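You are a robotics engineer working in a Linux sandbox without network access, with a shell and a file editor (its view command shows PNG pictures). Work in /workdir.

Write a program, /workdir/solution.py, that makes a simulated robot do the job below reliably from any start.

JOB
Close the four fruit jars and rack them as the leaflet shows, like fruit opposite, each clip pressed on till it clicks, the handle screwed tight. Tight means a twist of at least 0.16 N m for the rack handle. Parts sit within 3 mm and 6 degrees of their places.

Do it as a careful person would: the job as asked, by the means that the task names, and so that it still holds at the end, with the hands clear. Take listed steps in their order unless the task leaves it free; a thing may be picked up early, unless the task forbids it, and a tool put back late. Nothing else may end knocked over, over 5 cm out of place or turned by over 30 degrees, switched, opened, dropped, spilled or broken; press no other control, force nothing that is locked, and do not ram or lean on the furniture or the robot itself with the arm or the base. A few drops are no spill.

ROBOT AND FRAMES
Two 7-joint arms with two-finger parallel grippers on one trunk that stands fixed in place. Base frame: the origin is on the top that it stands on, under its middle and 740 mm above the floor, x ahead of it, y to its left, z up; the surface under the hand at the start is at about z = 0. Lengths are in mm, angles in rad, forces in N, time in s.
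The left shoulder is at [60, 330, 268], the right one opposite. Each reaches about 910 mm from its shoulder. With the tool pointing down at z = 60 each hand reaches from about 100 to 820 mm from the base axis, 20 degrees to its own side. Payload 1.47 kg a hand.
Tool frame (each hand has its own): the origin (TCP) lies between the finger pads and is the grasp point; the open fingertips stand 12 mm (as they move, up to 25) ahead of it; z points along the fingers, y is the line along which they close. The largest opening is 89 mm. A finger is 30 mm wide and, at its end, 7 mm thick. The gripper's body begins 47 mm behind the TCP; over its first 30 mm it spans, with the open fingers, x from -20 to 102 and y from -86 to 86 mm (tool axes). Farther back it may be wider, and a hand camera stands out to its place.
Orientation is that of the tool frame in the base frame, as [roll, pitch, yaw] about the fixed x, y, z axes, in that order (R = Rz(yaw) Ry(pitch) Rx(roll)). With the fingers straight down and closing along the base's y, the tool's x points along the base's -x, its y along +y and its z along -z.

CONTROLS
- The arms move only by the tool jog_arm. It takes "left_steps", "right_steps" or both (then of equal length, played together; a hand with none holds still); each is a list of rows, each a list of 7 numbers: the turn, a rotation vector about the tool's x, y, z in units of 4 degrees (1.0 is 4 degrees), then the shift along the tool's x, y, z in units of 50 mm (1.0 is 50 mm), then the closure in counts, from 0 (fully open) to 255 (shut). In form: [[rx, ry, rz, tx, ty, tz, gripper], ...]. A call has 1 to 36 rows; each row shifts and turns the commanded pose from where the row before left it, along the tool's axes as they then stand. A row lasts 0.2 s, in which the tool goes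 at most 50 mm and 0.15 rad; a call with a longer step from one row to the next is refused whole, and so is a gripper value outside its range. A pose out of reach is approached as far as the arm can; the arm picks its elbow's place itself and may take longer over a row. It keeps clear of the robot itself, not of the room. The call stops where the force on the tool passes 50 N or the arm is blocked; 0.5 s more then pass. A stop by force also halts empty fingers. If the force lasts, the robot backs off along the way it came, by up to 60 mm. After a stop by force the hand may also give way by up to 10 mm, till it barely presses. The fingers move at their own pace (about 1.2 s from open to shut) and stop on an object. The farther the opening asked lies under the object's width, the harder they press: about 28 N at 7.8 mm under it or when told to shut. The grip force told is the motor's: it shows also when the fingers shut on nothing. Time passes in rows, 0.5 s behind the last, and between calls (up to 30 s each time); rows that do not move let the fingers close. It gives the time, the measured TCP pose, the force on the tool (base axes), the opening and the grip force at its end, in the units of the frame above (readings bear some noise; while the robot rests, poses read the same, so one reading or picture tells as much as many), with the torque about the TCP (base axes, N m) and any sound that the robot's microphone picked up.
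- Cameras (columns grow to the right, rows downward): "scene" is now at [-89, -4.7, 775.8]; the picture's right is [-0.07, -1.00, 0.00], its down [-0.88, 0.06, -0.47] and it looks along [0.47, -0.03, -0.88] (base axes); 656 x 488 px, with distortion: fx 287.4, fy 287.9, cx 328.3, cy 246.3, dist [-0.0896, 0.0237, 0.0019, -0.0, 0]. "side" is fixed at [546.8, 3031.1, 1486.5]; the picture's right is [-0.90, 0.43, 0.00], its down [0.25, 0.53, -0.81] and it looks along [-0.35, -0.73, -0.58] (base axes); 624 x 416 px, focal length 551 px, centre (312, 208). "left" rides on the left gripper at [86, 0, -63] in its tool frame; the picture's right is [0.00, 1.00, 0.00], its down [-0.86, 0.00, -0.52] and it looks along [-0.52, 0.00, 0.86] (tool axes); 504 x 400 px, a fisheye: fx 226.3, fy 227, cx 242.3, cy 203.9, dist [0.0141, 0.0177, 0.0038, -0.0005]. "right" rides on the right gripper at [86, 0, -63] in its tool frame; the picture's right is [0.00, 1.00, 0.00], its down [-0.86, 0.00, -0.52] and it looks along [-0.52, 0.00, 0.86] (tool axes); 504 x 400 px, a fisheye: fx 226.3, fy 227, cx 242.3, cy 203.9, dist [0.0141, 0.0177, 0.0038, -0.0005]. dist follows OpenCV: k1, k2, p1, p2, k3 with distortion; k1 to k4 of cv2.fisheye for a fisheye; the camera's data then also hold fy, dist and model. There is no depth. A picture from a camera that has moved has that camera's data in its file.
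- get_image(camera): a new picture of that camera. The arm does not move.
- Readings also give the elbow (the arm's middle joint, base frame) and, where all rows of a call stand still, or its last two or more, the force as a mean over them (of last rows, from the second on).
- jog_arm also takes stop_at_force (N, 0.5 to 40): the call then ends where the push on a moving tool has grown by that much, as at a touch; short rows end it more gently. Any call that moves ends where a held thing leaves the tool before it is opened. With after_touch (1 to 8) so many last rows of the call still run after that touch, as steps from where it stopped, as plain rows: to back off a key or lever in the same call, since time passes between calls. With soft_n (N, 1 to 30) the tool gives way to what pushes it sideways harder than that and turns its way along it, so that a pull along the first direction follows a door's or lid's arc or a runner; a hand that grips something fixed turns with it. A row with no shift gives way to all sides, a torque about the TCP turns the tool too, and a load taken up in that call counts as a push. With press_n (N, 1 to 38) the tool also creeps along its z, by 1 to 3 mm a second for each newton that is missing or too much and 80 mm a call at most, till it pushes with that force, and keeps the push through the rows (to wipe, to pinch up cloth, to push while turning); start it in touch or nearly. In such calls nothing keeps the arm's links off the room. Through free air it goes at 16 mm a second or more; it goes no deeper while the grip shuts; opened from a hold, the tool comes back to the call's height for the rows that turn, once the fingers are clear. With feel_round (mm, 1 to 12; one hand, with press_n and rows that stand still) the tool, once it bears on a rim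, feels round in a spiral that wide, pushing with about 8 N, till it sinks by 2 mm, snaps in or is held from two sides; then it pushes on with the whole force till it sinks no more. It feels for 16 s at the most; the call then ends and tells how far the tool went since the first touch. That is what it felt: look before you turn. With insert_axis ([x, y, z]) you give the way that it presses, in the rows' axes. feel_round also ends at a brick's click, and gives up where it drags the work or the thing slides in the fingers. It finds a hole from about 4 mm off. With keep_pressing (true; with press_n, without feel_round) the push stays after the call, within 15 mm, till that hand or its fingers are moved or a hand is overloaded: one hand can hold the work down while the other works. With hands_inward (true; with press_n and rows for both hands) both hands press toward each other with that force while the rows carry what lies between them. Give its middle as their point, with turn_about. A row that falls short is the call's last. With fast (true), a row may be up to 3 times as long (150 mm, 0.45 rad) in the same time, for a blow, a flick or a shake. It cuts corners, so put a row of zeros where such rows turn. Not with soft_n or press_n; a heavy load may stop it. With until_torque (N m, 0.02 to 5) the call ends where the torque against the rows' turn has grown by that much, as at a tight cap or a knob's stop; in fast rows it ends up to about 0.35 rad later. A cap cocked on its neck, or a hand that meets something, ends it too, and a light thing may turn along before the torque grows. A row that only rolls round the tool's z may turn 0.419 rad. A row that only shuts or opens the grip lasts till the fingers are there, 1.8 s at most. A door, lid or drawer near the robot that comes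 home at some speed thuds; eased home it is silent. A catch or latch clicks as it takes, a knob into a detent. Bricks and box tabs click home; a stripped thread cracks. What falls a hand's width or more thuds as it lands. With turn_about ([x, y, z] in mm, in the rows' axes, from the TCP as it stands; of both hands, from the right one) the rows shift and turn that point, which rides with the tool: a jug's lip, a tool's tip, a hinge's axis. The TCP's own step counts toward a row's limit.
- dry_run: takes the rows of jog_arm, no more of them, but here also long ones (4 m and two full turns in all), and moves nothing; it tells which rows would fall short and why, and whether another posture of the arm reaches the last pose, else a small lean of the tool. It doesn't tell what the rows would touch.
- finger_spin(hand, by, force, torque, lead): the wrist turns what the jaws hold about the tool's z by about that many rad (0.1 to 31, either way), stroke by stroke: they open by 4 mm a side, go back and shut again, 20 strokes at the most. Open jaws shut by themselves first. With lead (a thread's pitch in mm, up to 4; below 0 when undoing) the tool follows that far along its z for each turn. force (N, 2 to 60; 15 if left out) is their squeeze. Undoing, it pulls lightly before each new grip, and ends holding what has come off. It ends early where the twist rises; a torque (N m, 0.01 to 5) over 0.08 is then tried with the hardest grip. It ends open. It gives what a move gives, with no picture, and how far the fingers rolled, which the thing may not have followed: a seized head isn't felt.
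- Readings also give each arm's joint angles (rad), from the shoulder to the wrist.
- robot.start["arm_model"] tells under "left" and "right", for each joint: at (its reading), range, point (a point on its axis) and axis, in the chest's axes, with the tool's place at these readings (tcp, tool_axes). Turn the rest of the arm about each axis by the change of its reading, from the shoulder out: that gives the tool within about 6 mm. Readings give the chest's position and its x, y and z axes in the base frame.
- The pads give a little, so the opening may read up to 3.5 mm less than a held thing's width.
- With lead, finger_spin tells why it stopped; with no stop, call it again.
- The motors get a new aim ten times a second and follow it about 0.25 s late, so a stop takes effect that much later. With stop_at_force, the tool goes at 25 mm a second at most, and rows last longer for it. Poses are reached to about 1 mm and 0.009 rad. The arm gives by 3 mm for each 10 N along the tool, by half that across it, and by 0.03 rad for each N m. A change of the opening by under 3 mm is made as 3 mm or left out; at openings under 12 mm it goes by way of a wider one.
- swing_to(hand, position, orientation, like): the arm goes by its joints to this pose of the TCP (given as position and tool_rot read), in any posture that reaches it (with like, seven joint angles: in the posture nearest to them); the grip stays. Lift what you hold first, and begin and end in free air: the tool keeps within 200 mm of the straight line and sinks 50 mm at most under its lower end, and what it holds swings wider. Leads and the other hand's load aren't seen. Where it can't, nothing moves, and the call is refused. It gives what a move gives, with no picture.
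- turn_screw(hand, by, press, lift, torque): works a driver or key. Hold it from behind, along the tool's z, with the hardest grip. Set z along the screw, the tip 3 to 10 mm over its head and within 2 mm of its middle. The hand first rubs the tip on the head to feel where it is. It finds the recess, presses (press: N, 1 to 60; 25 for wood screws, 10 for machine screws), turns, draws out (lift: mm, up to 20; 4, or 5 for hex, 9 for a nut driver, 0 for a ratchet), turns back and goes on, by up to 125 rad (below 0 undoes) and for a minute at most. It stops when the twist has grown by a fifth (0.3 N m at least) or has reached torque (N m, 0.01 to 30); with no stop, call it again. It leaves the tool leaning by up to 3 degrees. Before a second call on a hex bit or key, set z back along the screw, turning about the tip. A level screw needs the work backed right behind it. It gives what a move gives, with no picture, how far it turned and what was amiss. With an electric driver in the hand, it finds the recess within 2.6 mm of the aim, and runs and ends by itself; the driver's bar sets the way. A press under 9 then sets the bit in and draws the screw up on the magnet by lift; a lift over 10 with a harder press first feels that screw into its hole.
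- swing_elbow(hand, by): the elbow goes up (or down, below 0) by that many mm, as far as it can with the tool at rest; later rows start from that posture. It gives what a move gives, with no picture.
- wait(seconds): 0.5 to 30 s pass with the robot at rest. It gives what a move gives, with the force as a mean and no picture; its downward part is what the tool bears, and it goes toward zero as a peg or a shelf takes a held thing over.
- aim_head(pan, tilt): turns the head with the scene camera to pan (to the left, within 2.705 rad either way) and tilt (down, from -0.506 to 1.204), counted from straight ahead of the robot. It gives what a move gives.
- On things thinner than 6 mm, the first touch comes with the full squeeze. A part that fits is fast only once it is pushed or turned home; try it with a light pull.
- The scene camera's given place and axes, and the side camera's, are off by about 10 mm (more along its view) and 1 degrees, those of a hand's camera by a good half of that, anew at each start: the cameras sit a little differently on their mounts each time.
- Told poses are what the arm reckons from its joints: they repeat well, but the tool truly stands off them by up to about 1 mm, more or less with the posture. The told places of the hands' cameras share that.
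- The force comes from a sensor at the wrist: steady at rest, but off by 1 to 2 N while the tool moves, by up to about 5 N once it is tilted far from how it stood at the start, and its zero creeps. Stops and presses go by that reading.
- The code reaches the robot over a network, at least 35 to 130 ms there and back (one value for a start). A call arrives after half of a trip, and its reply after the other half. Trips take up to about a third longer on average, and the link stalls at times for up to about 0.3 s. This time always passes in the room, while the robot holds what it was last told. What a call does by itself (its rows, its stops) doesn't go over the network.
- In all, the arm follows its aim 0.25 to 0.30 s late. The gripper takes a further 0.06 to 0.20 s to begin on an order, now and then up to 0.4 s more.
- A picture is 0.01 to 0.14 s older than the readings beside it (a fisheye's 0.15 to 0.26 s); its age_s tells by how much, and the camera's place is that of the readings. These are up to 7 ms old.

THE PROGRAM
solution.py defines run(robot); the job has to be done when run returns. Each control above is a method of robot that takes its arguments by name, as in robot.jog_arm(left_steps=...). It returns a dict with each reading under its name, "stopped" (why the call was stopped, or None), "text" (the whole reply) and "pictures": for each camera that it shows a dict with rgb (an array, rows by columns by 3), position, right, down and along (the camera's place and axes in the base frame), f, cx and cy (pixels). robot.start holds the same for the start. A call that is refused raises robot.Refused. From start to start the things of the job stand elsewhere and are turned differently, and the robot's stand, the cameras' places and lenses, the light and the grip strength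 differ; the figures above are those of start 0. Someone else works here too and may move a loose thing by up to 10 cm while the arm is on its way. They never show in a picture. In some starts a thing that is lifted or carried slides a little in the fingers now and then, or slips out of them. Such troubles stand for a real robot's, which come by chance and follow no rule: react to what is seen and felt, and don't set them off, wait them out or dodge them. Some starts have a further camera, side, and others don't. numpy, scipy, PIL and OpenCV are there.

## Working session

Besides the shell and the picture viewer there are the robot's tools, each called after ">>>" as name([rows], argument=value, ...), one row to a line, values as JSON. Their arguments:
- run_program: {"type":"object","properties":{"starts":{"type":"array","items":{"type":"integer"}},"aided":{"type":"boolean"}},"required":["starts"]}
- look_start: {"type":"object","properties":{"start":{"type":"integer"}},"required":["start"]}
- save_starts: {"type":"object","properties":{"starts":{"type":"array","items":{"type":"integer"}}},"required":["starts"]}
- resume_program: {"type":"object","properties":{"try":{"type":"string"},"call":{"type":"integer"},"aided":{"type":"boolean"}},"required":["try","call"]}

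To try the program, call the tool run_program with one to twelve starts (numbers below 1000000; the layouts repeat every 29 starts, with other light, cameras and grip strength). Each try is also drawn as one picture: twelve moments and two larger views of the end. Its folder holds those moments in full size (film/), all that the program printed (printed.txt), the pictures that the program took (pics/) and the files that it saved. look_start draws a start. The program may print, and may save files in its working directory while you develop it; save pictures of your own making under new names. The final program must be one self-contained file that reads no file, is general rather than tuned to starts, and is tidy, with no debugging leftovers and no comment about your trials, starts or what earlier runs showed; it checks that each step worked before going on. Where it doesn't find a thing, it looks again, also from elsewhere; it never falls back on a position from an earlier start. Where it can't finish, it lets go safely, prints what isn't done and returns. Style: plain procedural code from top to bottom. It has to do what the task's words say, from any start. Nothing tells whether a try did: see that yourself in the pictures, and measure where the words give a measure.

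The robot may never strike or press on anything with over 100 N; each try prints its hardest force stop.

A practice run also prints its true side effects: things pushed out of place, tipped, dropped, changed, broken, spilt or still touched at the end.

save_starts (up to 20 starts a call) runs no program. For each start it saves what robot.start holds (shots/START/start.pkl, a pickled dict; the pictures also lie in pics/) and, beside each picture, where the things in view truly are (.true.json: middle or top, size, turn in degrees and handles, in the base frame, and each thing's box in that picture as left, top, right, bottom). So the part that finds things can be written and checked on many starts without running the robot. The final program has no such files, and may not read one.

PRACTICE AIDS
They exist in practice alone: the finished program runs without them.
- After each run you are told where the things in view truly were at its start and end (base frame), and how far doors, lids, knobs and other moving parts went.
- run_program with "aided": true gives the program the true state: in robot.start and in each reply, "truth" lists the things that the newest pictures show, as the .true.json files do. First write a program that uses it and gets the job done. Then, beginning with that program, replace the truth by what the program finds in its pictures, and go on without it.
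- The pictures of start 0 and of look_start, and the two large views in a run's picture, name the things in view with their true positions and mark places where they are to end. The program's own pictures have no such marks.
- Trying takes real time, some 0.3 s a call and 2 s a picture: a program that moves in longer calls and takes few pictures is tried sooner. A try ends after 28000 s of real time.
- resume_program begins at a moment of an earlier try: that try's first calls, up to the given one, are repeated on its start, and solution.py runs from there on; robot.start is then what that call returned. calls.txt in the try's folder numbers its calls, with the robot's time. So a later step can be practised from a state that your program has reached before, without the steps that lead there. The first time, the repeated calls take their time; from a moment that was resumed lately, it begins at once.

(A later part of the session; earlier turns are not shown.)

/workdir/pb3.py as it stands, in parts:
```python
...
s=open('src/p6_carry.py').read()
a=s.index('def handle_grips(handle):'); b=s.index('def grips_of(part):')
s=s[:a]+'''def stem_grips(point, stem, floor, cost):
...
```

>>> run_program(starts=[285,286,287,288,289,290,291,292,293,294,295,296])

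```text
start 285: the program ran to its end; ended at 1552 s after 970 calls; force stops 0; side effects: none; picture: runs/059_start285/film.png
truly, at the start (base frame, mm): preserving rack middle [395.0, -223.0, 15.0], turned -88.0 degrees; cherry jar middle [107.0, -21.0, 35.0], turned -2.0 degrees; rubber ring middle [298.0, -476.0, 18.0], turned -99.0 degrees; glass lid middle [284.0, 174.0, 7.0], turned -3.0 degrees; yellow plum jar middle [232.0, -222.0, 35.0], turned -149.0 degrees; rubber ring middle [283.0, -564.0, 18.0], turned -99.0 degrees; glass lid middle [476.0, 157.0, 7.0], turned 126.0 degrees; cherry jar middle [333.0, 73.0, 35.0], turned -128.0 degrees; rubber ring middle [387.0, -490.0, 18.0], turned -99.0 degrees; glass lid middle [286.0, -46.0, 7.0], turned 110.0 degrees; yellow plum jar middle [447.0, 41.0, 35.0], turned 166.0 degrees; rubber ring middle [372.0, -579.0, 18.0], turned -99.0 degrees; glass lid middle [184.0, -133.0, 7.0], turned -3.0 degrees; spring clip middle [486.0, -432.0, 21.0], turned 6.0 degrees; spring clip middle [586.0, -626.0, 8.0], turned 154.0 degrees; spring clip middle [614.0, -522.0, 8.0], turned 150.0 degrees
truly, at the end (base frame, mm): preserving rack middle [395.0, -223.0, 15.0], turned -88.0 degrees; cherry jar middle [352.0, -268.0, 43.0], turned -71.0 degrees; rubber ring middle [438.0, -176.0, 70.0], turned -45.0 degrees; glass lid middle [284.0, 174.0, 7.0], turned -3.0 degrees; yellow plum jar middle [440.0, -265.0, 43.0], turned -157.0 degrees; rubber ring middle [352.0, -268.0, 70.0], turned -27.0 degrees; glass lid middle [476.0, 157.0, 7.0], turned 126.0 degrees; cherry jar middle [437.0, -176.0, 43.0], turned -159.0 degrees; rubber ring middle [349.0, -180.0, 70.0], turned -50.0 degrees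; glass lid middle [286.0, -46.0, 7.0], turned 110.0 degrees; yellow plum jar middle [349.0, -179.0, 43.0], turned -138.0 degrees; rubber ring middle [491.0, -422.0, 25.0], turned 53.0 degrees; glass lid middle [184.0, -133.0, 7.0], turned -3.0 degrees; spring clip middle [492.0, -435.0, 21.0], turned 7.0 degrees; spring clip middle [586.0, -626.0, 8.0], turned 154.0 degrees; spring clip middle [614.0, -522.0, 8.0], turned 150.0 degrees
Starting a step over: the plum has slipped out of the fingers.
Starting a step over: the ring has slipped out of the fingers.
Starting a step over: no hand can take the ring.
Starting a step over: no hand can take the ring.
Starting a step over: the ring doesn't let the fingers down.
Starting a step over: the clip doesn't let the fingers down.
Starting a step over: the ring doesn't let the fingers down.
Starting a step over: the ring isn't where it was.
Starting a step over: the ring isn't where it was.
Starting a step over: the ring isn't where it was.
Starting a step over: the ring isn't where it was.
Starting a step over: the ring isn't where it was.
Starting a step over: the ring isn't where it was.
Starting a step over: the ring isn't where it was.
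Starting a step over: the ring isn't where it was.
Starting a step over: the ring isn't where it was.
Not done: 1 of the rings not in place.
Not done: 4 of the lids not in place.
Not done: 4 of the clips not in place.
Not done: the handle not screwed tight.

start 286: the program ran to its end; ended at 1413 s after 927 calls; force stops 0; side effects: none; picture: runs/059_start286/film.png
truly, at the start (base frame, mm): preserving rack middle [407.0, -273.0, 15.0], turned -93.0 degrees; cherry jar middle [173.0, -230.0, 35.0], turned 77.0 degrees; rubber ring middle [278.0, -490.0, 18.0], turned -97.0 degrees; glass lid middle [236.0, -101.0, 7.0], turned -2.0 degrees; yellow plum jar middle [232.0, -335.0, 35.0], turned 84.0 degrees; rubber ring middle [267.0, -579.0, 18.0], turned -97.0 degrees; glass lid middle [459.0, 95.0, 7.0], turned -12.0 degrees; cherry jar middle [190.0, 19.0, 35.0], turned 170.0 degrees; rubber ring middle [368.0, -501.0, 18.0], turned -97.0 degrees; glass lid middle [463.0, -111.0, 7.0], turned 21.0 degrees; yellow plum jar middle [317.0, 60.0, 35.0], turned -97.0 degrees; rubber ring middle [356.0, -591.0, 18.0], turned -97.0 degrees; glass lid middle [373.0, -83.0, 7.0], turned -117.0 degrees; spring clip middle [640.0, -673.0, 8.0], turned 20.0 degrees; spring clip middle [473.0, -474.0, 8.0], turned 26.0 degrees; spring clip middle [550.0, -608.0, 8.0], turned 168.0 degrees
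truly, at the end (base frame, mm): preserving rack middle [408.0, -273.0, 15.0], turned -93.0 degrees; cherry jar middle [363.0, -314.0, 43.0], turned -37.0 degrees; rubber ring middle [456.0, -232.0, 70.0], turned -51.0 degrees; glass lid middle [363.0, -315.0, 78.0], turned -55.0 degrees; yellow plum jar middle [449.0, -320.0, 43.0], turned -170.0 degrees; rubber ring middle [363.0, -315.0, 70.0], turned -29.0 degrees; glass lid middle [456.0, -232.0, 78.0], turned -48.0 degrees; cherry jar middle [455.0, -232.0, 43.0], turned 96.0 degrees; rubber ring middle [367.0, -226.0, 70.0], turned -47.0 degrees; glass lid middle [449.0, -321.0, 78.0], turned 27.0 degrees; yellow plum jar middle [366.0, -226.0, 43.0], turned -50.0 degrees; rubber ring middle [448.0, -320.0, 70.0], turned -51.0 degrees; glass lid middle [367.0, -227.0, 78.0], turned -131.0 degrees; spring clip middle [363.0, -314.0, 79.0], turned -94.0 degrees; spring clip middle [455.0, -232.0, 79.0], turned 86.0 degrees; spring clip middle [366.0, -226.0, 79.0], turned 86.0 degrees
Starting a step over: the clip has slipped out of the fingers.
Starting a step over: the clip has slipped out of the fingers.
Starting a step over: the handle isn't where it was.

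start 287: the program ran to its end; ended at 1596 s after 1082 calls; force stops 0; side effects: none; picture: runs/059_start287/film.png
truly, at the start (base frame, mm): preserving rack middle [332.0, -60.0, 15.0], turned 0.0 degrees; cherry jar middle [164.0, 57.0, 35.0], turned 5.0 degrees; rubber ring middle [259.0, -230.0, 18.0], turned -90.0 degrees; glass lid middle [287.0, 244.0, 7.0], turned 178.0 degrees; yellow plum jar middle [290.0, 93.0, 35.0], turned -81.0 degrees; rubber ring middle [259.0, -320.0, 18.0], turned -90.0 degrees; glass lid middle [422.0, 375.0, 7.0], turned 13.0 degrees; cherry jar middle [197.0, 407.0, 35.0], turned 155.0 degrees; rubber ring middle [349.0, -230.0, 18.0], turned -90.0 degrees; glass lid middle [451.0, 146.0, 7.0], turned -94.0 degrees; yellow plum jar middle [201.0, 216.0, 35.0], turned 160.0 degrees; rubber ring middle [349.0, -320.0, 18.0], turned -90.0 degrees; glass lid middle [402.0, 236.0, 7.0], turned -90.0 degrees; spring clip middle [480.0, -422.0, 8.0], turned 46.0 degrees; spring clip middle [450.0, -297.0, 8.0], turned 66.0 degrees; spring clip middle [177.0, -97.0, 8.0], turned 147.0 degrees
truly, at the end (base frame, mm): preserving rack middle [332.0, -60.0, 15.0], turned 0.0 degrees; cherry jar middle [289.0, -104.0, 43.0], turned -66.0 degrees; rubber ring middle [375.0, -16.0, 70.0], turned -59.0 degrees; glass lid middle [289.0, -16.0, 78.0], turned 171.0 degrees; yellow plum jar middle [377.0, -105.0, 43.0], turned -52.0 degrees; rubber ring middle [288.0, -104.0, 70.0], turned -78.0 degrees; glass lid middle [374.0, -17.0, 78.0], turned 105.0 degrees; cherry jar middle [375.0, -17.0, 43.0], turned -75.0 degrees; rubber ring middle [289.0, -15.0, 70.0], turned -60.0 degrees; glass lid middle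 [377.0, -106.0, 78.0], turned -140.0 degrees; yellow plum jar middle [289.0, -15.0, 43.0], turned 131.0 degrees; rubber ring middle [377.0, -105.0, 70.0], turned -73.0 degrees; glass lid middle [288.0, -105.0, 78.0], turned -120.0 degrees; spring clip middle [377.0, -105.0, 79.0], turned 90.0 degrees; spring clip middle [289.0, -15.0, 79.0], turned 90.0 degrees; spring clip middle [375.0, -17.0, 79.0], turned 90.0 degrees
Starting a step over: the cherry won't go down into its place.
Starting a step over: the ring isn't between the fingers.

start 288: the program ran to its end; ended at 1287 s after 893 calls; force stops 0; side effects: none; picture: runs/059_start288/film.png
truly, at the start (base frame, mm): preserving rack middle [371.0, -103.0, 15.0], turned -92.0 degrees; cherry jar middle [157.0, 145.0, 35.0], turned 179.0 degrees; rubber ring middle [309.0, -280.0, 18.0], turned -90.0 degrees; glass lid middle [350.0, 197.0, 7.0], turned 19.0 degrees; yellow plum jar middle [155.0, -75.0, 35.0], turned -21.0 degrees; rubber ring middle [309.0, -370.0, 18.0], turned -90.0 degrees; glass lid middle [439.0, 264.0, 7.0], turned 73.0 degrees; cherry jar middle [193.0, 13.0, 35.0], turned -78.0 degrees; rubber ring middle [399.0, -280.0, 18.0], turned -90.0 degrees; glass lid middle [333.0, 80.0, 7.0], turned 171.0 degrees; yellow plum jar middle [223.0, 246.0, 35.0], turned -50.0 degrees; rubber ring middle [399.0, -370.0, 18.0], turned -90.0 degrees; glass lid middle [425.0, 102.0, 7.0], turned 25.0 degrees; spring clip middle [146.0, -198.0, 8.0], turned 32.0 degrees; spring clip middle [492.0, -271.0, 8.0], turned 15.0 degrees; spring clip middle [519.0, -166.0, 8.0], turned 115.0 degrees
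truly, at the end (base frame, mm): preserving rack middle [372.0, -102.0, 15.0], turned -92.0 degrees; cherry jar middle [417.0, -60.0, 43.0], turned 166.0 degrees; rubber ring middle [417.0, -60.0, 70.0], turned -61.0 degrees; glass lid middle [329.0, -55.0, 78.0], turned 7.0 degrees; yellow plum jar middle [414.0, -148.0, 43.0], turned -33.0 degrees; rubber ring middle [327.0, -144.0, 70.0], turned -43.0 degrees; glass lid middle [417.0, -61.0, 78.0], turned 61.0 degrees; cherry jar middle [327.0, -144.0, 43.0], turned 169.0 degrees; rubber ring middle [330.0, -56.0, 70.0], turned -43.0 degrees; glass lid middle [414.0, -149.0, 78.0], turned 159.0 degrees; yellow plum jar middle [330.0, -56.0, 43.0], turned -83.0 degrees; rubber ring middle [414.0, -148.0, 70.0], turned -61.0 degrees; glass lid middle [327.0, -144.0, 78.0], turned 14.0 degrees; spring clip middle [330.0, -56.0, 79.0], turned -92.0 degrees; spring clip middle [327.0, -144.0, 79.0], turned -92.0 degrees; spring clip middle [417.0, -60.0, 79.0], turned -92.0 degrees
Starting a step over: the handle isn't where it was.

start 289: the program ran to its end; ended at 2381 s after 1586 calls; force stops 0; side effects: none; picture: runs/059_start289/film.png
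truly, at the start (base frame, mm): preserving rack middle [368.0, -31.0, 15.0], turned -95.0 degrees; cherry jar middle [179.0, -12.0, 35.0], turned -153.0 degrees; rubber ring middle [174.0, -243.0, 18.0], turned -75.0 degrees; glass lid middle [176.0, 337.0, 7.0], turned 156.0 degrees; yellow plum jar middle [284.0, 266.0, 35.0], turned 118.0 degrees; rubber ring middle [198.0, -330.0, 18.0], turned -75.0 degrees; glass lid middle [387.0, 325.0, 7.0], turned 171.0 degrees; cherry jar middle [125.0, 80.0, 35.0], turned 10.0 degrees; rubber ring middle [261.0, -219.0, 18.0], turned -75.0 degrees; glass lid middle [325.0, 142.0, 7.0], turned 20.0 degrees; yellow plum jar middle [22.0, 160.0, 35.0], turned 69.0 degrees; rubber ring middle [285.0, -306.0, 18.0], turned -75.0 degrees; glass lid middle [453.0, 201.0, 7.0], turned -100.0 degrees; spring clip middle [531.0, -421.0, 8.0], turned -147.0 degrees; spring clip middle [552.0, -325.0, 8.0], turned 176.0 degrees; spring clip middle [424.0, -274.0, 8.0], turned -129.0 degrees
truly, at the end (base frame, mm): preserving rack middle [369.0, -32.0, 15.0], turned -95.0 degrees; cherry jar middle [416.0, 7.0, 43.0], turned 101.0 degrees; rubber ring middle [410.0, -78.0, 70.0], turned -49.0 degrees; glass lid middle [417.0, 6.0, 78.0], turned -138.0 degrees; yellow plum jar middle [409.0, -79.0, 43.0], turned 143.0 degrees; rubber ring middle [330.0, 17.0, 70.0], turned 164.0 degrees; glass lid middle [330.0, 16.0, 78.0], turned 155.0 degrees; cherry jar middle [322.0, -72.0, 43.0], turned -20.0 degrees; rubber ring middle [322.0, -72.0, 70.0], turned -5.0 degrees; glass lid middle [410.0, -79.0, 78.0], turned 25.0 degrees; yellow plum jar middle [330.0, 17.0, 43.0], turned 50.0 degrees; rubber ring middle [417.0, 6.0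, 70.0], turned -91.0 degrees; glass lid middle [322.0, -72.0, 78.0], turned -115.0 degrees; spring clip middle [409.0, -79.0, 79.0], turned -95.0 degrees; spring clip middle [330.0, 17.0, 79.0], turned -94.0 degrees; spring clip middle [416.0, 7.0, 79.0], turned -94.0 degrees
Starting a step over: the ring has slipped out of the fingers.
Starting a step over: no ring is to be seen.
Starting a step over: the plum has slipped out of the fingers.
Starting a step over: the ring doesn't let the fingers down.
Starting a step over: the ring isn't between the fingers.
Starting a step over: the ring doesn't let the fingers down.
Starting a step over: the ring sits askew in the fingers.
Starting a step over: the ring doesn't let the fingers down.
Starting a step over: the ring isn't between the fingers.

start 290: the program ran to its end; ended at 1506 s after 1036 calls; force stops 0; side effects: none; picture: runs/059_start290/film.png
truly, at the start (base frame, mm): preserving rack middle [414.0, -76.0, 15.0], turned -93.0 degrees; cherry jar middle [229.0, -4.0, 35.0], turned 7.0 degrees; rubber ring middle [319.0, -286.0, 18.0], turned -89.0 degrees; glass lid middle [245.0, 129.0, 7.0], turned 82.0 degrees; yellow plum jar middle [141.0, -62.0, 35.0], turned -44.0 degrees; rubber ring middle [321.0, -376.0, 18.0], turned -89.0 degrees; glass lid middle [281.0, 316.0, 7.0], turned -94.0 degrees; cherry jar middle [424.0, 327.0, 35.0], turned -137.0 degrees; rubber ring middle [409.0, -284.0, 18.0], turned -89.0 degrees; glass lid middle [368.0, 116.0, 7.0], turned 90.0 degrees; yellow plum jar middle [147.0, 145.0, 35.0], turned 39.0 degrees; rubber ring middle [411.0, -374.0, 18.0], turned -89.0 degrees; glass lid middle [390.0, 220.0, 7.0], turned -173.0 degrees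; spring clip middle [598.0, -358.0, 8.0], turned 96.0 degrees; spring clip middle [504.0, -257.0, 8.0], turned -68.0 degrees; spring clip middle [426.0, -494.0, 8.0], turned -141.0 degrees
truly, at the end (base frame, mm): preserving rack middle [414.0, -76.0, 15.0], turned -93.0 degrees; cherry jar middle [369.0, -118.0, 43.0], turned -86.0 degrees; rubber ring middle [372.0, -31.0, 70.0], turned -62.0 degrees; glass lid middle [369.0, -118.0, 78.0], turned 50.0 degrees; yellow plum jar middle [457.0, -121.0, 43.0], turned -38.0 degrees; rubber ring middle [457.0, -121.0, 70.0], turned -62.0 degrees; glass lid middle [461.0, -36.0, 78.0], turned -126.0 degrees; cherry jar middle [460.0, -35.0, 43.0], turned -29.0 degrees; rubber ring middle [461.0, -35.0, 70.0], turned -61.0 degrees; glass lid middle [457.0, -120.0, 78.0], turned 77.0 degrees; yellow plum jar middle [372.0, -30.0, 43.0], turned -53.0 degrees; rubber ring middle [370.0, -118.0, 70.0], turned -39.0 degrees; glass lid middle [372.0, -30.0, 78.0], turned -125.0 degrees; spring clip middle [372.0, -30.0, 79.0], turned 87.0 degrees; spring clip middle [460.0, -35.0, 79.0], turned -93.0 degrees; spring clip middle [457.0, -121.0, 79.0], turned -92.0 degrees
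Starting a step over: the cherry won't go down into its place.
Starting a step over: the handle isn't where it was.

start 291: the program ran to its end; ended at 1301 s after 886 calls; force stops 0; side effects: none; picture: runs/059_start291/film.png
truly, at the start (base frame, mm): preserving rack middle [361.0, -37.0, 15.0], turned -82.0 degrees; cherry jar middle [240.0, 125.0, 35.0], turned -94.0 degrees; rubber ring middle [175.0, -244.0, 18.0], turned -80.0 degrees; glass lid middle [176.0, 347.0, 7.0], turned -111.0 degrees; yellow plum jar middle [327.0, 132.0, 35.0], turned -77.0 degrees; rubber ring middle [190.0, -332.0, 18.0], turned -80.0 degrees; glass lid middle [351.0, 324.0, 7.0], turned -176.0 degrees; cherry jar middle [164.0, 231.0, 35.0], turned -59.0 degrees; rubber ring middle [264.0, -228.0, 18.0], turned -80.0 degrees; glass lid middle [422.0, 137.0, 7.0], turned -83.0 degrees; yellow plum jar middle [347.0, 243.0, 35.0], turned -78.0 degrees; rubber ring middle [279.0, -317.0, 18.0], turned -80.0 degrees; glass lid middle [444.0, 235.0, 7.0], turned -116.0 degrees; spring clip middle [138.0, -42.0, 8.0], turned 104.0 degrees; spring clip middle [529.0, -387.0, 8.0], turned -21.0 degrees; spring clip middle [431.0, -261.0, 8.0], turned -166.0 degrees
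truly, at the end (base frame, mm): preserving rack middle [362.0, -36.0, 15.0], turned -82.0 degrees; cherry jar middle [325.0, -86.0, 43.0], turned 164.0 degrees; rubber ring middle [313.0, 1.0, 70.0], turned -62.0 degrees; glass lid middle [399.0, 12.0, 78.0], turned -152.0 degrees; yellow plum jar middle [410.0, -75.0, 43.0], turned -80.0 degrees; rubber ring middle [411.0, -75.0, 70.0], turned -39.0 degrees; glass lid middle [314.0, 2.0, 78.0], turned 124.0 degrees; cherry jar middle [400.0, 12.0, 43.0], turned -40.0 degrees; rubber ring middle [399.0, 12.0, 70.0], turned -46.0 degrees; glass lid middle [411.0, -75.0, 78.0], turned -65.0 degrees; yellow plum jar middle [313.0, 1.0, 43.0], turned -139.0 degrees; rubber ring middle [325.0, -85.0, 70.0], turned -63.0 degrees; glass lid middle [326.0, -85.0, 78.0], turned -138.0 degrees; spring clip middle [400.0, 12.0, 79.0], turned -82.0 degrees; spring clip middle [325.0, -86.0, 79.0], turned -81.0 degrees; spring clip middle [313.0, 1.0, 79.0], turned -82.0 degrees
Starting a step over: the handle isn't where it was.

start 292: the program ran to its end; ended at 1757 s after 1260 calls; force stops 0; side effects: none; picture: runs/059_start292/film.png
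truly, at the start (base frame, mm): preserving rack middle [389.0, -290.0, 15.0], turned -90.0 degrees; cherry jar middle [155.0, 44.0, 35.0], turned 98.0 degrees; rubber ring middle [270.0, -475.0, 18.0], turned -92.0 degrees; glass lid middle [260.0, 124.0, 7.0], turned 128.0 degrees; yellow plum jar middle [469.0, -99.0, 35.0], turned -155.0 degrees; rubber ring middle [268.0, -565.0, 18.0], turned -92.0 degrees; glass lid middle [235.0, -90.0, 7.0], turned -126.0 degrees; cherry jar middle [381.0, -30.0, 35.0], turned 178.0 degrees; rubber ring middle [360.0, -477.0, 18.0], turned -92.0 degrees; glass lid middle [194.0, -265.0, 7.0], turned 65.0 degrees; yellow plum jar middle [457.0, 119.0, 35.0], turned -24.0 degrees; rubber ring middle [358.0, -567.0, 18.0], turned -92.0 degrees; glass lid middle [482.0, -5.0, 7.0], turned -47.0 degrees; spring clip middle [511.0, -377.0, 8.0], turned -101.0 degrees; spring clip middle [206.0, -369.0, 8.0], turned -151.0 degrees; spring clip middle [459.0, -507.0, 8.0], turned 93.0 degrees
truly, at the end (base frame, mm): preserving rack middle [389.0, -289.0, 15.0], turned -90.0 degrees; cherry jar middle [433.0, -245.0, 43.0], turned 27.0 degrees; rubber ring middle [433.0, -246.0, 70.0], turned -47.0 degrees; glass lid middle [433.0, -246.0, 78.0], turned 80.0 degrees; yellow plum jar middle [432.0, -334.0, 43.0], turned -147.0 degrees; rubber ring middle [345.0, -334.0, 70.0], turned -17.0 degrees; glass lid middle [344.0, -335.0, 78.0], turned -174.0 degrees; cherry jar middle [345.0, -334.0, 43.0], turned 89.0 degrees; rubber ring middle [346.0, -245.0, 70.0], turned -157.0 degrees; glass lid middle [432.0, -335.0, 78.0], turned 112.0 degrees; yellow plum jar middle [345.0, -245.0, 43.0], turned -35.0 degrees; rubber ring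 middle [433.0, -334.0, 70.0], turned -62.0 degrees; glass lid middle [346.0, -245.0, 78.0], turned -78.0 degrees; spring clip middle [345.0, -245.0, 79.0], turned 89.0 degrees; spring clip middle [433.0, -245.0, 79.0], turned -88.0 degrees; spring clip middle [345.0, -334.0, 79.0], turned -89.0 degrees
Starting a step over: the ring has slipped out of the fingers.
Starting a step over: the clip has slipped out of the fingers.
Starting a step over: the handle won't go down into its place.

start 293: the program ran to its end; ended at 1284 s after 898 calls; force stops 0; side effects: none; picture: runs/059_start293/film.png
truly, at the start (base frame, mm): preserving rack middle [291.0, -286.0, 15.0], turned 94.0 degrees; cherry jar middle [352.0, -127.0, 35.0], turned -178.0 degrees; rubber ring middle [309.0, -480.0, 18.0], turned -90.0 degrees; glass lid middle [150.0, 57.0, 7.0], turned 82.0 degrees; yellow plum jar middle [488.0, -219.0, 35.0], turned -175.0 degrees; rubber ring middle [309.0, -570.0, 18.0], turned -90.0 degrees; glass lid middle [250.0, 58.0, 7.0], turned -103.0 degrees; cherry jar middle [184.0, -83.0, 35.0], turned 58.0 degrees; rubber ring middle [399.0, -480.0, 18.0], turned -90.0 degrees; glass lid middle [444.0, 72.0, 7.0], turned 111.0 degrees; yellow plum jar middle [336.0, -20.0, 35.0], turned -85.0 degrees; rubber ring middle [399.0, -570.0, 18.0], turned -90.0 degrees; glass lid middle [446.0, -44.0, 7.0], turned -157.0 degrees; spring clip middle [471.0, -338.0, 8.0], turned -29.0 degrees; spring clip middle [135.0, -456.0, 8.0], turned 93.0 degrees; spring clip middle [497.0, -548.0, 8.0], turned -160.0 degrees
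truly, at the end (base frame, mm): preserving rack middle [291.0, -285.0, 15.0], turned 94.0 degrees; cherry jar middle [251.0, -332.0, 43.0], turned 135.0 degrees; rubber ring middle [243.0, -243.0, 70.0], turned -36.0 degrees; glass lid middle [250.0, -332.0, 78.0], turned -145.0 degrees; yellow plum jar middle [338.0, -325.0, 43.0], turned 178.0 degrees; rubber ring middle [337.0, -325.0, 70.0], turned -37.0 degrees; glass lid middle [243.0, -244.0, 78.0], turned 91.0 degrees; cherry jar middle [332.0, -238.0, 43.0], turned -48.0 degrees; rubber ring middle [332.0, -238.0, 70.0], turned -136.0 degrees; glass lid middle [333.0, -238.0, 78.0], turned 85.0 degrees; yellow plum jar middle [243.0, -244.0, 43.0], turned -112.0 degrees; rubber ring middle [250.0, -332.0, 70.0], turned -35.0 degrees; glass lid middle [337.0, -324.0, 78.0], turned -147.0 degrees; spring clip middle [332.0, -238.0, 79.0], turned 94.0 degrees; spring clip middle [243.0, -244.0, 79.0], turned 94.0 degrees; spring clip middle [251.0, -332.0, 79.0], turned -86.0 degrees
Starting a step over: the lid isn't between the fingers.

start 294: the program ran to its end; ended at 1389 s after 955 calls; force stops 0; side effects: none; picture: runs/059_start294/film.png
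truly, at the start (base frame, mm): preserving rack middle [354.0, -206.0, 15.0], turned -85.0 degrees; cherry jar middle [167.0, 21.0, 35.0], turned 145.0 degrees; rubber ring middle [238.0, -382.0, 18.0], turned -92.0 degrees; glass lid middle [388.0, 66.0, 7.0], turned -10.0 degrees; yellow plum jar middle [292.0, -24.0, 35.0], turned -78.0 degrees; rubber ring middle [235.0, -472.0, 18.0], turned -92.0 degrees; glass lid middle [278.0, 198.0, 7.0], turned 47.0 degrees; cherry jar middle [151.0, -209.0, 35.0], turned 90.0 degrees; rubber ring middle [328.0, -385.0, 18.0], turned -92.0 degrees; glass lid middle [443.0, -27.0, 7.0], turned -89.0 degrees; yellow plum jar middle [138.0, 237.0, 35.0], turned 42.0 degrees; rubber ring middle [325.0, -475.0, 18.0], turned -92.0 degrees; glass lid middle [371.0, 177.0, 7.0], turned -92.0 degrees; spring clip middle [174.0, -284.0, 8.0], turned 175.0 degrees; spring clip middle [448.0, -405.0, 21.0], turned 11.0 degrees; spring clip middle [459.0, -471.0, 8.0], turned -99.0 degrees
truly, at the end (base frame, mm): preserving rack middle [354.0, -206.0, 15.0], turned -85.0 degrees; cherry jar middle [395.0, -158.0, 43.0], turned 100.0 degrees; rubber ring middle [395.0, -158.0, 70.0], turned -81.0 degrees; glass lid middle [315.0, -255.0, 78.0], turned -43.0 degrees; yellow plum jar middle [402.0, -245.0, 43.0], turned -103.0 degrees; rubber ring middle [314.0, -254.0, 70.0], turned -39.0 degrees; glass lid middle [395.0, -158.0, 78.0], turned 3.0 degrees; cherry jar middle [315.0, -254.0, 43.0], turned 166.0 degrees; rubber ring middle [307.0, -166.0, 70.0], turned -59.0 degrees; glass lid middle [402.0, -245.0, 78.0], turned -134.0 degrees; yellow plum jar middle [307.0, -166.0, 43.0], turned 158.0 degrees; rubber ring middle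 [402.0, -245.0, 70.0], turned -62.0 degrees; glass lid middle [307.0, -166.0, 78.0], turned -96.0 degrees; spring clip middle [402.0, -245.0, 79.0], turned 95.0 degrees; spring clip middle [395.0, -158.0, 79.0], turned -85.0 degrees; spring clip middle [307.0, -166.0, 79.0], turned 96.0 degrees
Starting a step over: no hand can take the clip.
Starting a step over: the handle isn't where it was.
Starting a step over: the handle doesn't let the fingers down.
Starting a step over: the handle doesn't let the fingers down.
Starting a step over: the handle doesn't let the fingers down.

start 295: the program ran to its end; ended at 1304 s after 843 calls; force stops 0; side effects: none; picture: runs/059_start295/film.png
truly, at the start (base frame, mm): preserving rack middle [419.0, -271.0, 15.0], turned -81.0 degrees; cherry jar middle [187.0, -86.0, 35.0], turned 178.0 degrees; rubber ring middle [309.0, -480.0, 18.0], turned -90.0 degrees; glass lid middle [197.0, 75.0, 7.0], turned 14.0 degrees; yellow plum jar middle [211.0, -424.0, 35.0], turned -60.0 degrees; rubber ring middle [309.0, -570.0, 18.0], turned -90.0 degrees; glass lid middle [313.0, 72.0, 7.0], turned -1.0 degrees; cherry jar middle [317.0, -16.0, 35.0], turned -88.0 degrees; rubber ring middle [399.0, -480.0, 18.0], turned -90.0 degrees; glass lid middle [276.0, -98.0, 7.0], turned -178.0 degrees; yellow plum jar middle [409.0, 97.0, 35.0], turned -140.0 degrees; rubber ring middle [399.0, -570.0, 18.0], turned -90.0 degrees; glass lid middle [430.0, -101.0, 7.0], turned -143.0 degrees; spring clip middle [125.0, -529.0, 8.0], turned 79.0 degrees; spring clip middle [242.0, -701.0, 8.0], turned 171.0 degrees; spring clip middle [610.0, -570.0, 8.0], turned -23.0 degrees
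truly, at the end (base frame, mm): preserving rack middle [420.0, -270.0, 15.0], turned -81.0 degrees; cherry jar middle [384.0, -321.0, 43.0], turned 57.0 degrees; rubber ring middle [371.0, -234.0, 70.0], turned -49.0 degrees; glass lid middle [456.0, -220.0, 78.0], turned -47.0 degrees; yellow plum jar middle [471.0, -307.0, 43.0], turned -1.0 degrees; rubber ring middle [471.0, -307.0, 70.0], turned -50.0 degrees; glass lid middle [371.0, -234.0, 78.0], turned -42.0 degrees; cherry jar middle [456.0, -220.0, 43.0], turned -128.0 degrees; rubber ring middle [456.0, -219.0, 70.0], turned -50.0 degrees; glass lid middle [385.0, -320.0, 78.0], turned 142.0 degrees; yellow plum jar middle [371.0, -234.0, 43.0], turned -120.0 degrees; rubber ring middle [385.0, -321.0, 70.0], turned -48.0 degrees; glass lid middle [471.0, -308.0, 78.0], turned -144.0 degrees; spring clip middle [456.0, -220.0, 79.0], turned 100.0 degrees; spring clip middle [471.0, -307.0, 79.0], turned 100.0 degrees; spring clip middle [371.0, -234.0, 79.0], turned 100.0 degrees
Starting a step over: the handle isn't where it was.

start 296: the program ran to its end; ended at 1374 s after 953 calls; force stops 0; side effects: none; picture: runs/059_start296/film.png
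truly, at the start (base frame, mm): preserving rack middle [371.0, -41.0, 15.0], turned 85.0 degrees; cherry jar middle [161.0, -48.0, 35.0], turned -130.0 degrees; rubber ring middle [259.0, -230.0, 18.0], turned -90.0 degrees; glass lid middle [195.0, 259.0, 7.0], turned 56.0 degrees; yellow plum jar middle [236.0, 161.0, 35.0], turned -57.0 degrees; rubber ring middle [259.0, -320.0, 18.0], turned -90.0 degrees; glass lid middle [443.0, 374.0, 7.0], turned 90.0 degrees; cherry jar middle [100.0, 59.0, 35.0], turned 15.0 degrees; rubber ring middle [349.0, -230.0, 18.0], turned -90.0 degrees; glass lid middle [433.0, 215.0, 7.0], turned 78.0 degrees; yellow plum jar middle [437.0, 123.0, 35.0], turned 118.0 degrees; rubber ring middle [349.0, -320.0, 18.0], turned -90.0 degrees; glass lid middle [305.0, 322.0, 7.0], turned 120.0 degrees; spring clip middle [139.0, -164.0, 8.0], turned -92.0 degrees; spring clip middle [423.0, -252.0, 8.0], turned 89.0 degrees; spring clip middle [430.0, -455.0, 8.0], turned -168.0 degrees
truly, at the end (base frame, mm): preserving rack middle [371.0, -42.0, 15.0], turned 84.0 degrees; cherry jar middle [322.0, -80.0, 43.0], turned -162.0 degrees; rubber ring middle [332.0, 7.0, 70.0], turned -44.0 degrees; glass lid middle [321.0, -79.0, 78.0], turned -15.0 degrees; yellow plum jar middle [333.0, 7.0, 43.0], turned 10.0 degrees; rubber ring middle [409.0, -91.0, 70.0], turned -65.0 degrees; glass lid middle [419.0, -4.0, 78.0], turned 33.0 degrees; cherry jar middle [420.0, -4.0, 43.0], turned -20.0 degrees; rubber ring middle [420.0, -4.0, 70.0], turned -65.0 degrees; glass lid middle [408.0, -90.0, 78.0], turned 48.0 degrees; yellow plum jar middle [409.0, -91.0, 43.0], turned 102.0 degrees; rubber ring middle [322.0, -80.0, 70.0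], turned -36.0 degrees; glass lid middle [334.0, 7.0, 78.0], turned 43.0 degrees; spring clip middle [420.0, -4.0, 79.0], turned -96.0 degrees; spring clip middle [333.0, 7.0, 79.0], turned -96.0 degrees; spring clip middle [409.0, -91.0, 79.0], turned 84.0 degrees
Starting a step over: the cherry isn't between the fingers.
Starting a step over: the ring doesn't sit right.
```

```bash
cd /workdir && cat ends.py | head -30 && python ends.py 059 && cmp solution.py sol_059.py && echo same
```

```text
import sys,glob,cv2,numpy as np,json
run=sys.argv[1]; ims=[]
for d in sorted(glob.glob(f'runs/{run}_*')):
    f=sorted(glob.glob(d+'/film/*.png'))[-1]; im=cv2.imread(f)
    b,g,r=[im[...,k].astype(int) for k in range(3)]
    m=((g-r>4)&(g-b>4)).astype(np.float32); m[:,:200]=0; m[:120]=0
    s=cv2.blur(m,(45,45)); y,x=np.unravel_index(s.argmax(),s.shape)
    c=cv2.resize(cv2.getRectSubPix(im,(96,96),(float(x),float(y)-8)),None,fx=3.4,fy=3.4,interpolation=cv2.INTER_CUBIC)
    c=np.clip(c*1.3,0,255).astype(np.uint8); cv2.putText(c,d[-3:],(4,18),0,0.6,(0,255,255),2); ims.append(c)
while len(ims)%4: ims.append(ims[0]*0)
cv2.imwrite('v/a.png',np.vstack([np.hstack(ims[k:k+4]) for k in range(0,len(ims),4)]))
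same
```

View /workdir/v/a.png

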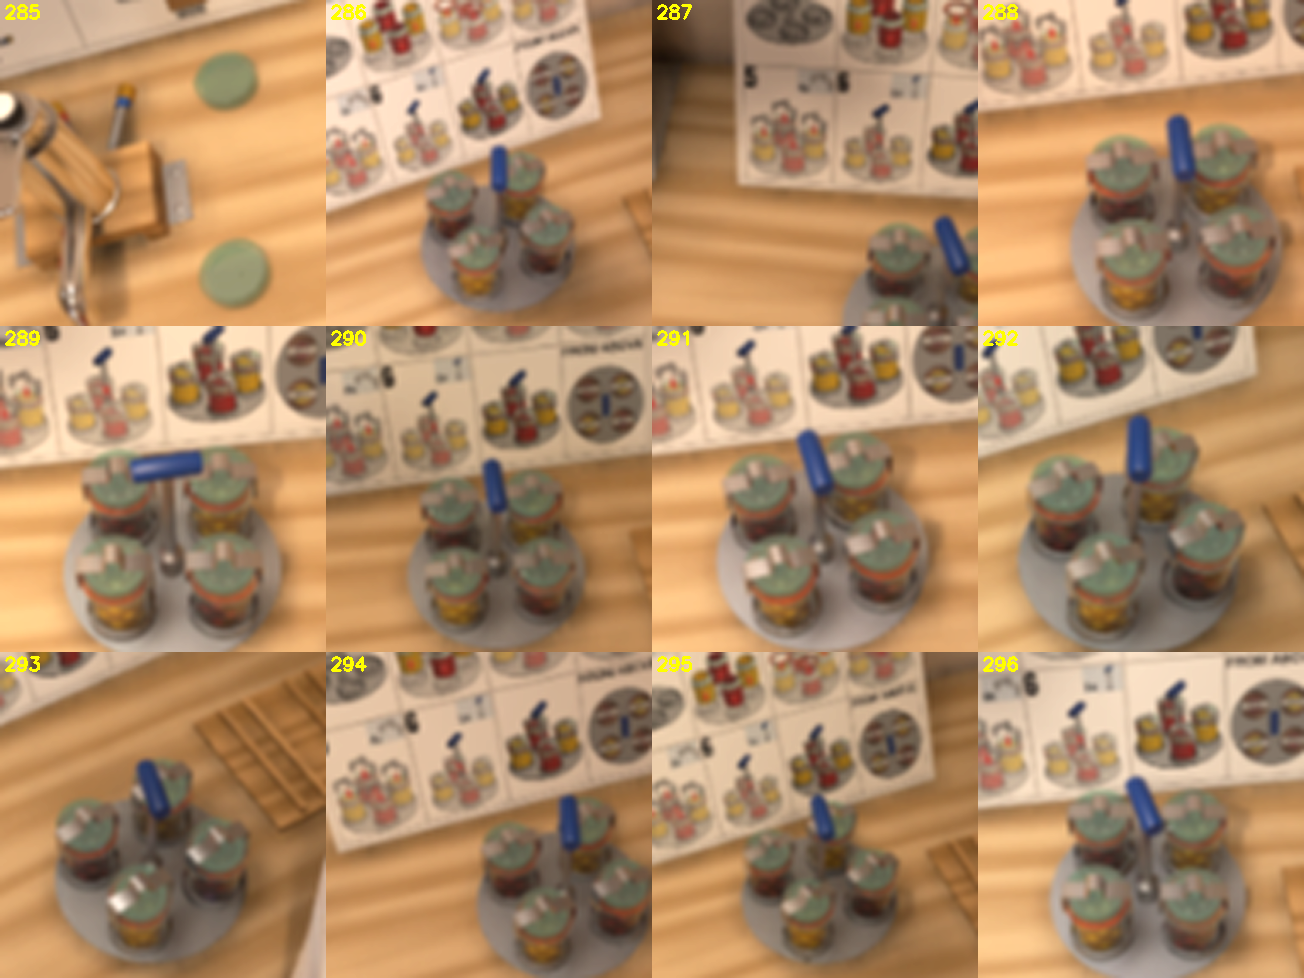

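```bash
cd /workdir && python - <<'E'
import glob,cv2,numpy as np
f=sorted(glob.glob('runs/059_start287/film/*.png'))[-1]; a=cv2.imread(f)
h,w=a.shape[:2]; a=cv2.resize(a[h//2-110:h//2+70, w//2-100:w//2+120],None,fx=2.6,fy=2.6,interpolation=cv2.INTER_CUBIC)
p=sorted(glob.glob('runs/059_start285/pics/*.png'),key=lambda s:int(s.split('/')[-1].split('_')[0]))
b=[cv2.imread(x) for x in p[-2:]]
H=a.shape[0]; b=[cv2.resize(x,(int(x.shape[1]*H/x.shape[0]),H)) for x in b]
cv2.imwrite('v/a.png',np.hstack([np.clip(a*1.3,0,255).astype(np.uint8)]+b))
E
grep -n "#" solution.py | grep -v "# ------" | cut -c1-150; grep -n "print(" solution.py | cut -c1-130; grep -n "^import\|^from" solution.py; grep -ci "trial\|debug\|earlier run\|TODO" solution.py; cmp solution.py runs/059_start296/solution.py && echo "identical to the tested file"
```

```text
16:SIGHT_LINE = np.array([-0.342, 0.0, 0.9397])  # from the camera, clear of the fingers
17:LENS_EDGE = 0.47  # cosine of the widest angle at which a hand's camera is of use
21:WALL_GAP = 18.0  # the wall stands at least this far off the bench's edge
22:STAND_DEPTH = 195.0  # from the leaflets' feet to the bench's back edge
27:HANDLE_LENGTH = 134.6  # from its foot to the middle of its bar
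28:HOVER = 85.0  # how far above its work a hand stops to look
29:CLEAR_HEIGHT = 104.0  # a load this high up clears all that stands in the rack
30:BY_SOCKET = 75.0  # a racked jar may be in the way of taking a part that is this near
31:WITHDRAW = 40.0  # how far open fingers draw back from a part, along their own line
32:CLEAR_CLIP = 0.32  # the least score of a clip that shows clearly
33:PATIENCE = 1200.0  # seconds after which a step that keeps failing is given up
38:LAYERS = (JARS * 2, ("ring",) * 4, ("lid",) * 4, ("clip",) * 4)  # what goes onto the four sockets, in this order
39:SEATS = {"cherry": 8, "plum": 8, "ring": 68.5, "lid": 71, "clip": 58}  # the height of a racked part's underside
40:RESTS = {**SEATS, "ring": 77, "clip": 59.4, "handle": 21.8}  # where that is when the part first bears on something
41:LEDGES = {"cherry": 14, "plum": 14, "lid": 6, "handle": 7.2}  # how much higher it rests beside its place
43:ON_SIDE = {"clip": (28.5, 8), "lid": (7, 28.5)}  # lying: from its underside to its place, and its axis's height
46:state = {}  # the robot, its last reading, and per hand: model, aim, opening, load, camera
47:world = {}  # what has been seen: walls, obstacles, the rack and the parts
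899:# Per kind: the colour that gives it away, the height of that, the radii it fills and those it leaves bare.
902:# Per kind, its round edges: a colour, whether that lies inside (1) or outside (-1), a weight, and the circles
903:# (radius, height) of which the edge is the outline (1) or the gap that they leave (-1).
1101:# A clip's own frame: its length along x. Lying, its hump points along y from the top plate at y = 0.
1156:    fit *= 1.9 if lift > 50 else 1.15 if way == "upturned" else 1  # on a lid or seen from inside, it is fainter
1604:            print(f"The left hand's camera isn't set up: {trouble}.")
2568:            print(f"Starting a step over: {trouble}.")
2651:            print(f"Not done: {lacking} of the {kinds[0] if layer else 'jar'}s not in place.")
2653:        print("Not done: the handle not screwed tight.")
5:import cv2
6:import numpy as np
7:from scipy import ndimage
8:from scipy.optimize import least_squares
9:from scipy.spatial.transform import Rotation
0
identical to the tested file
```

View /workdir/v/a.png

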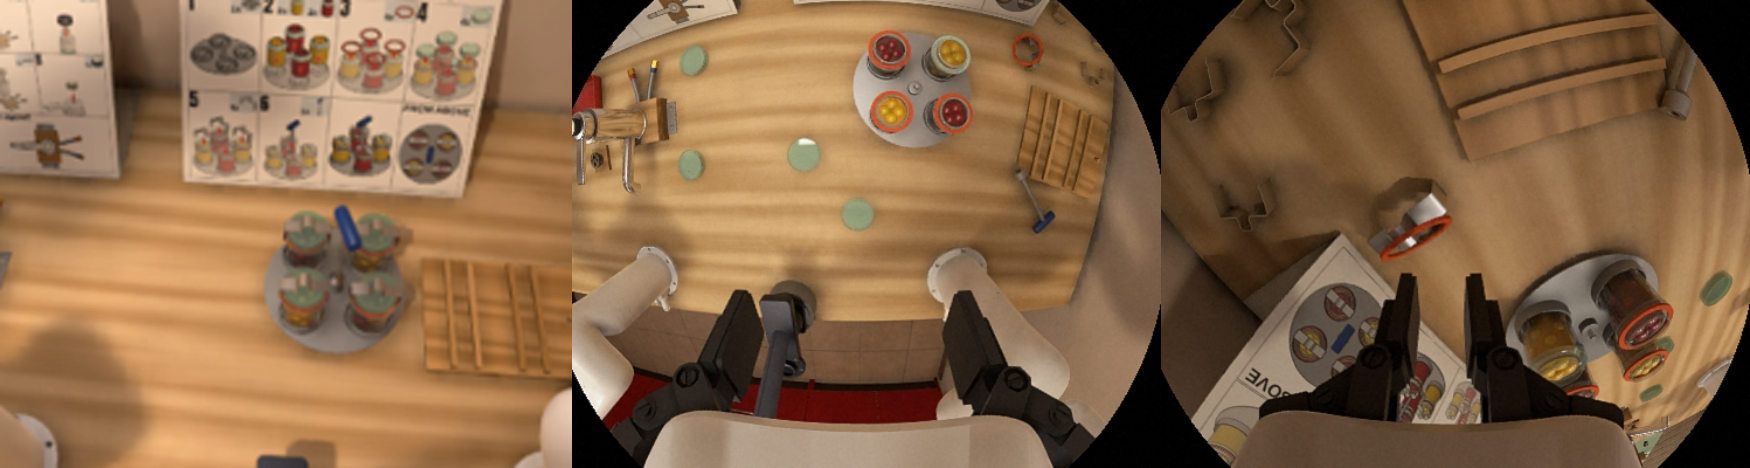

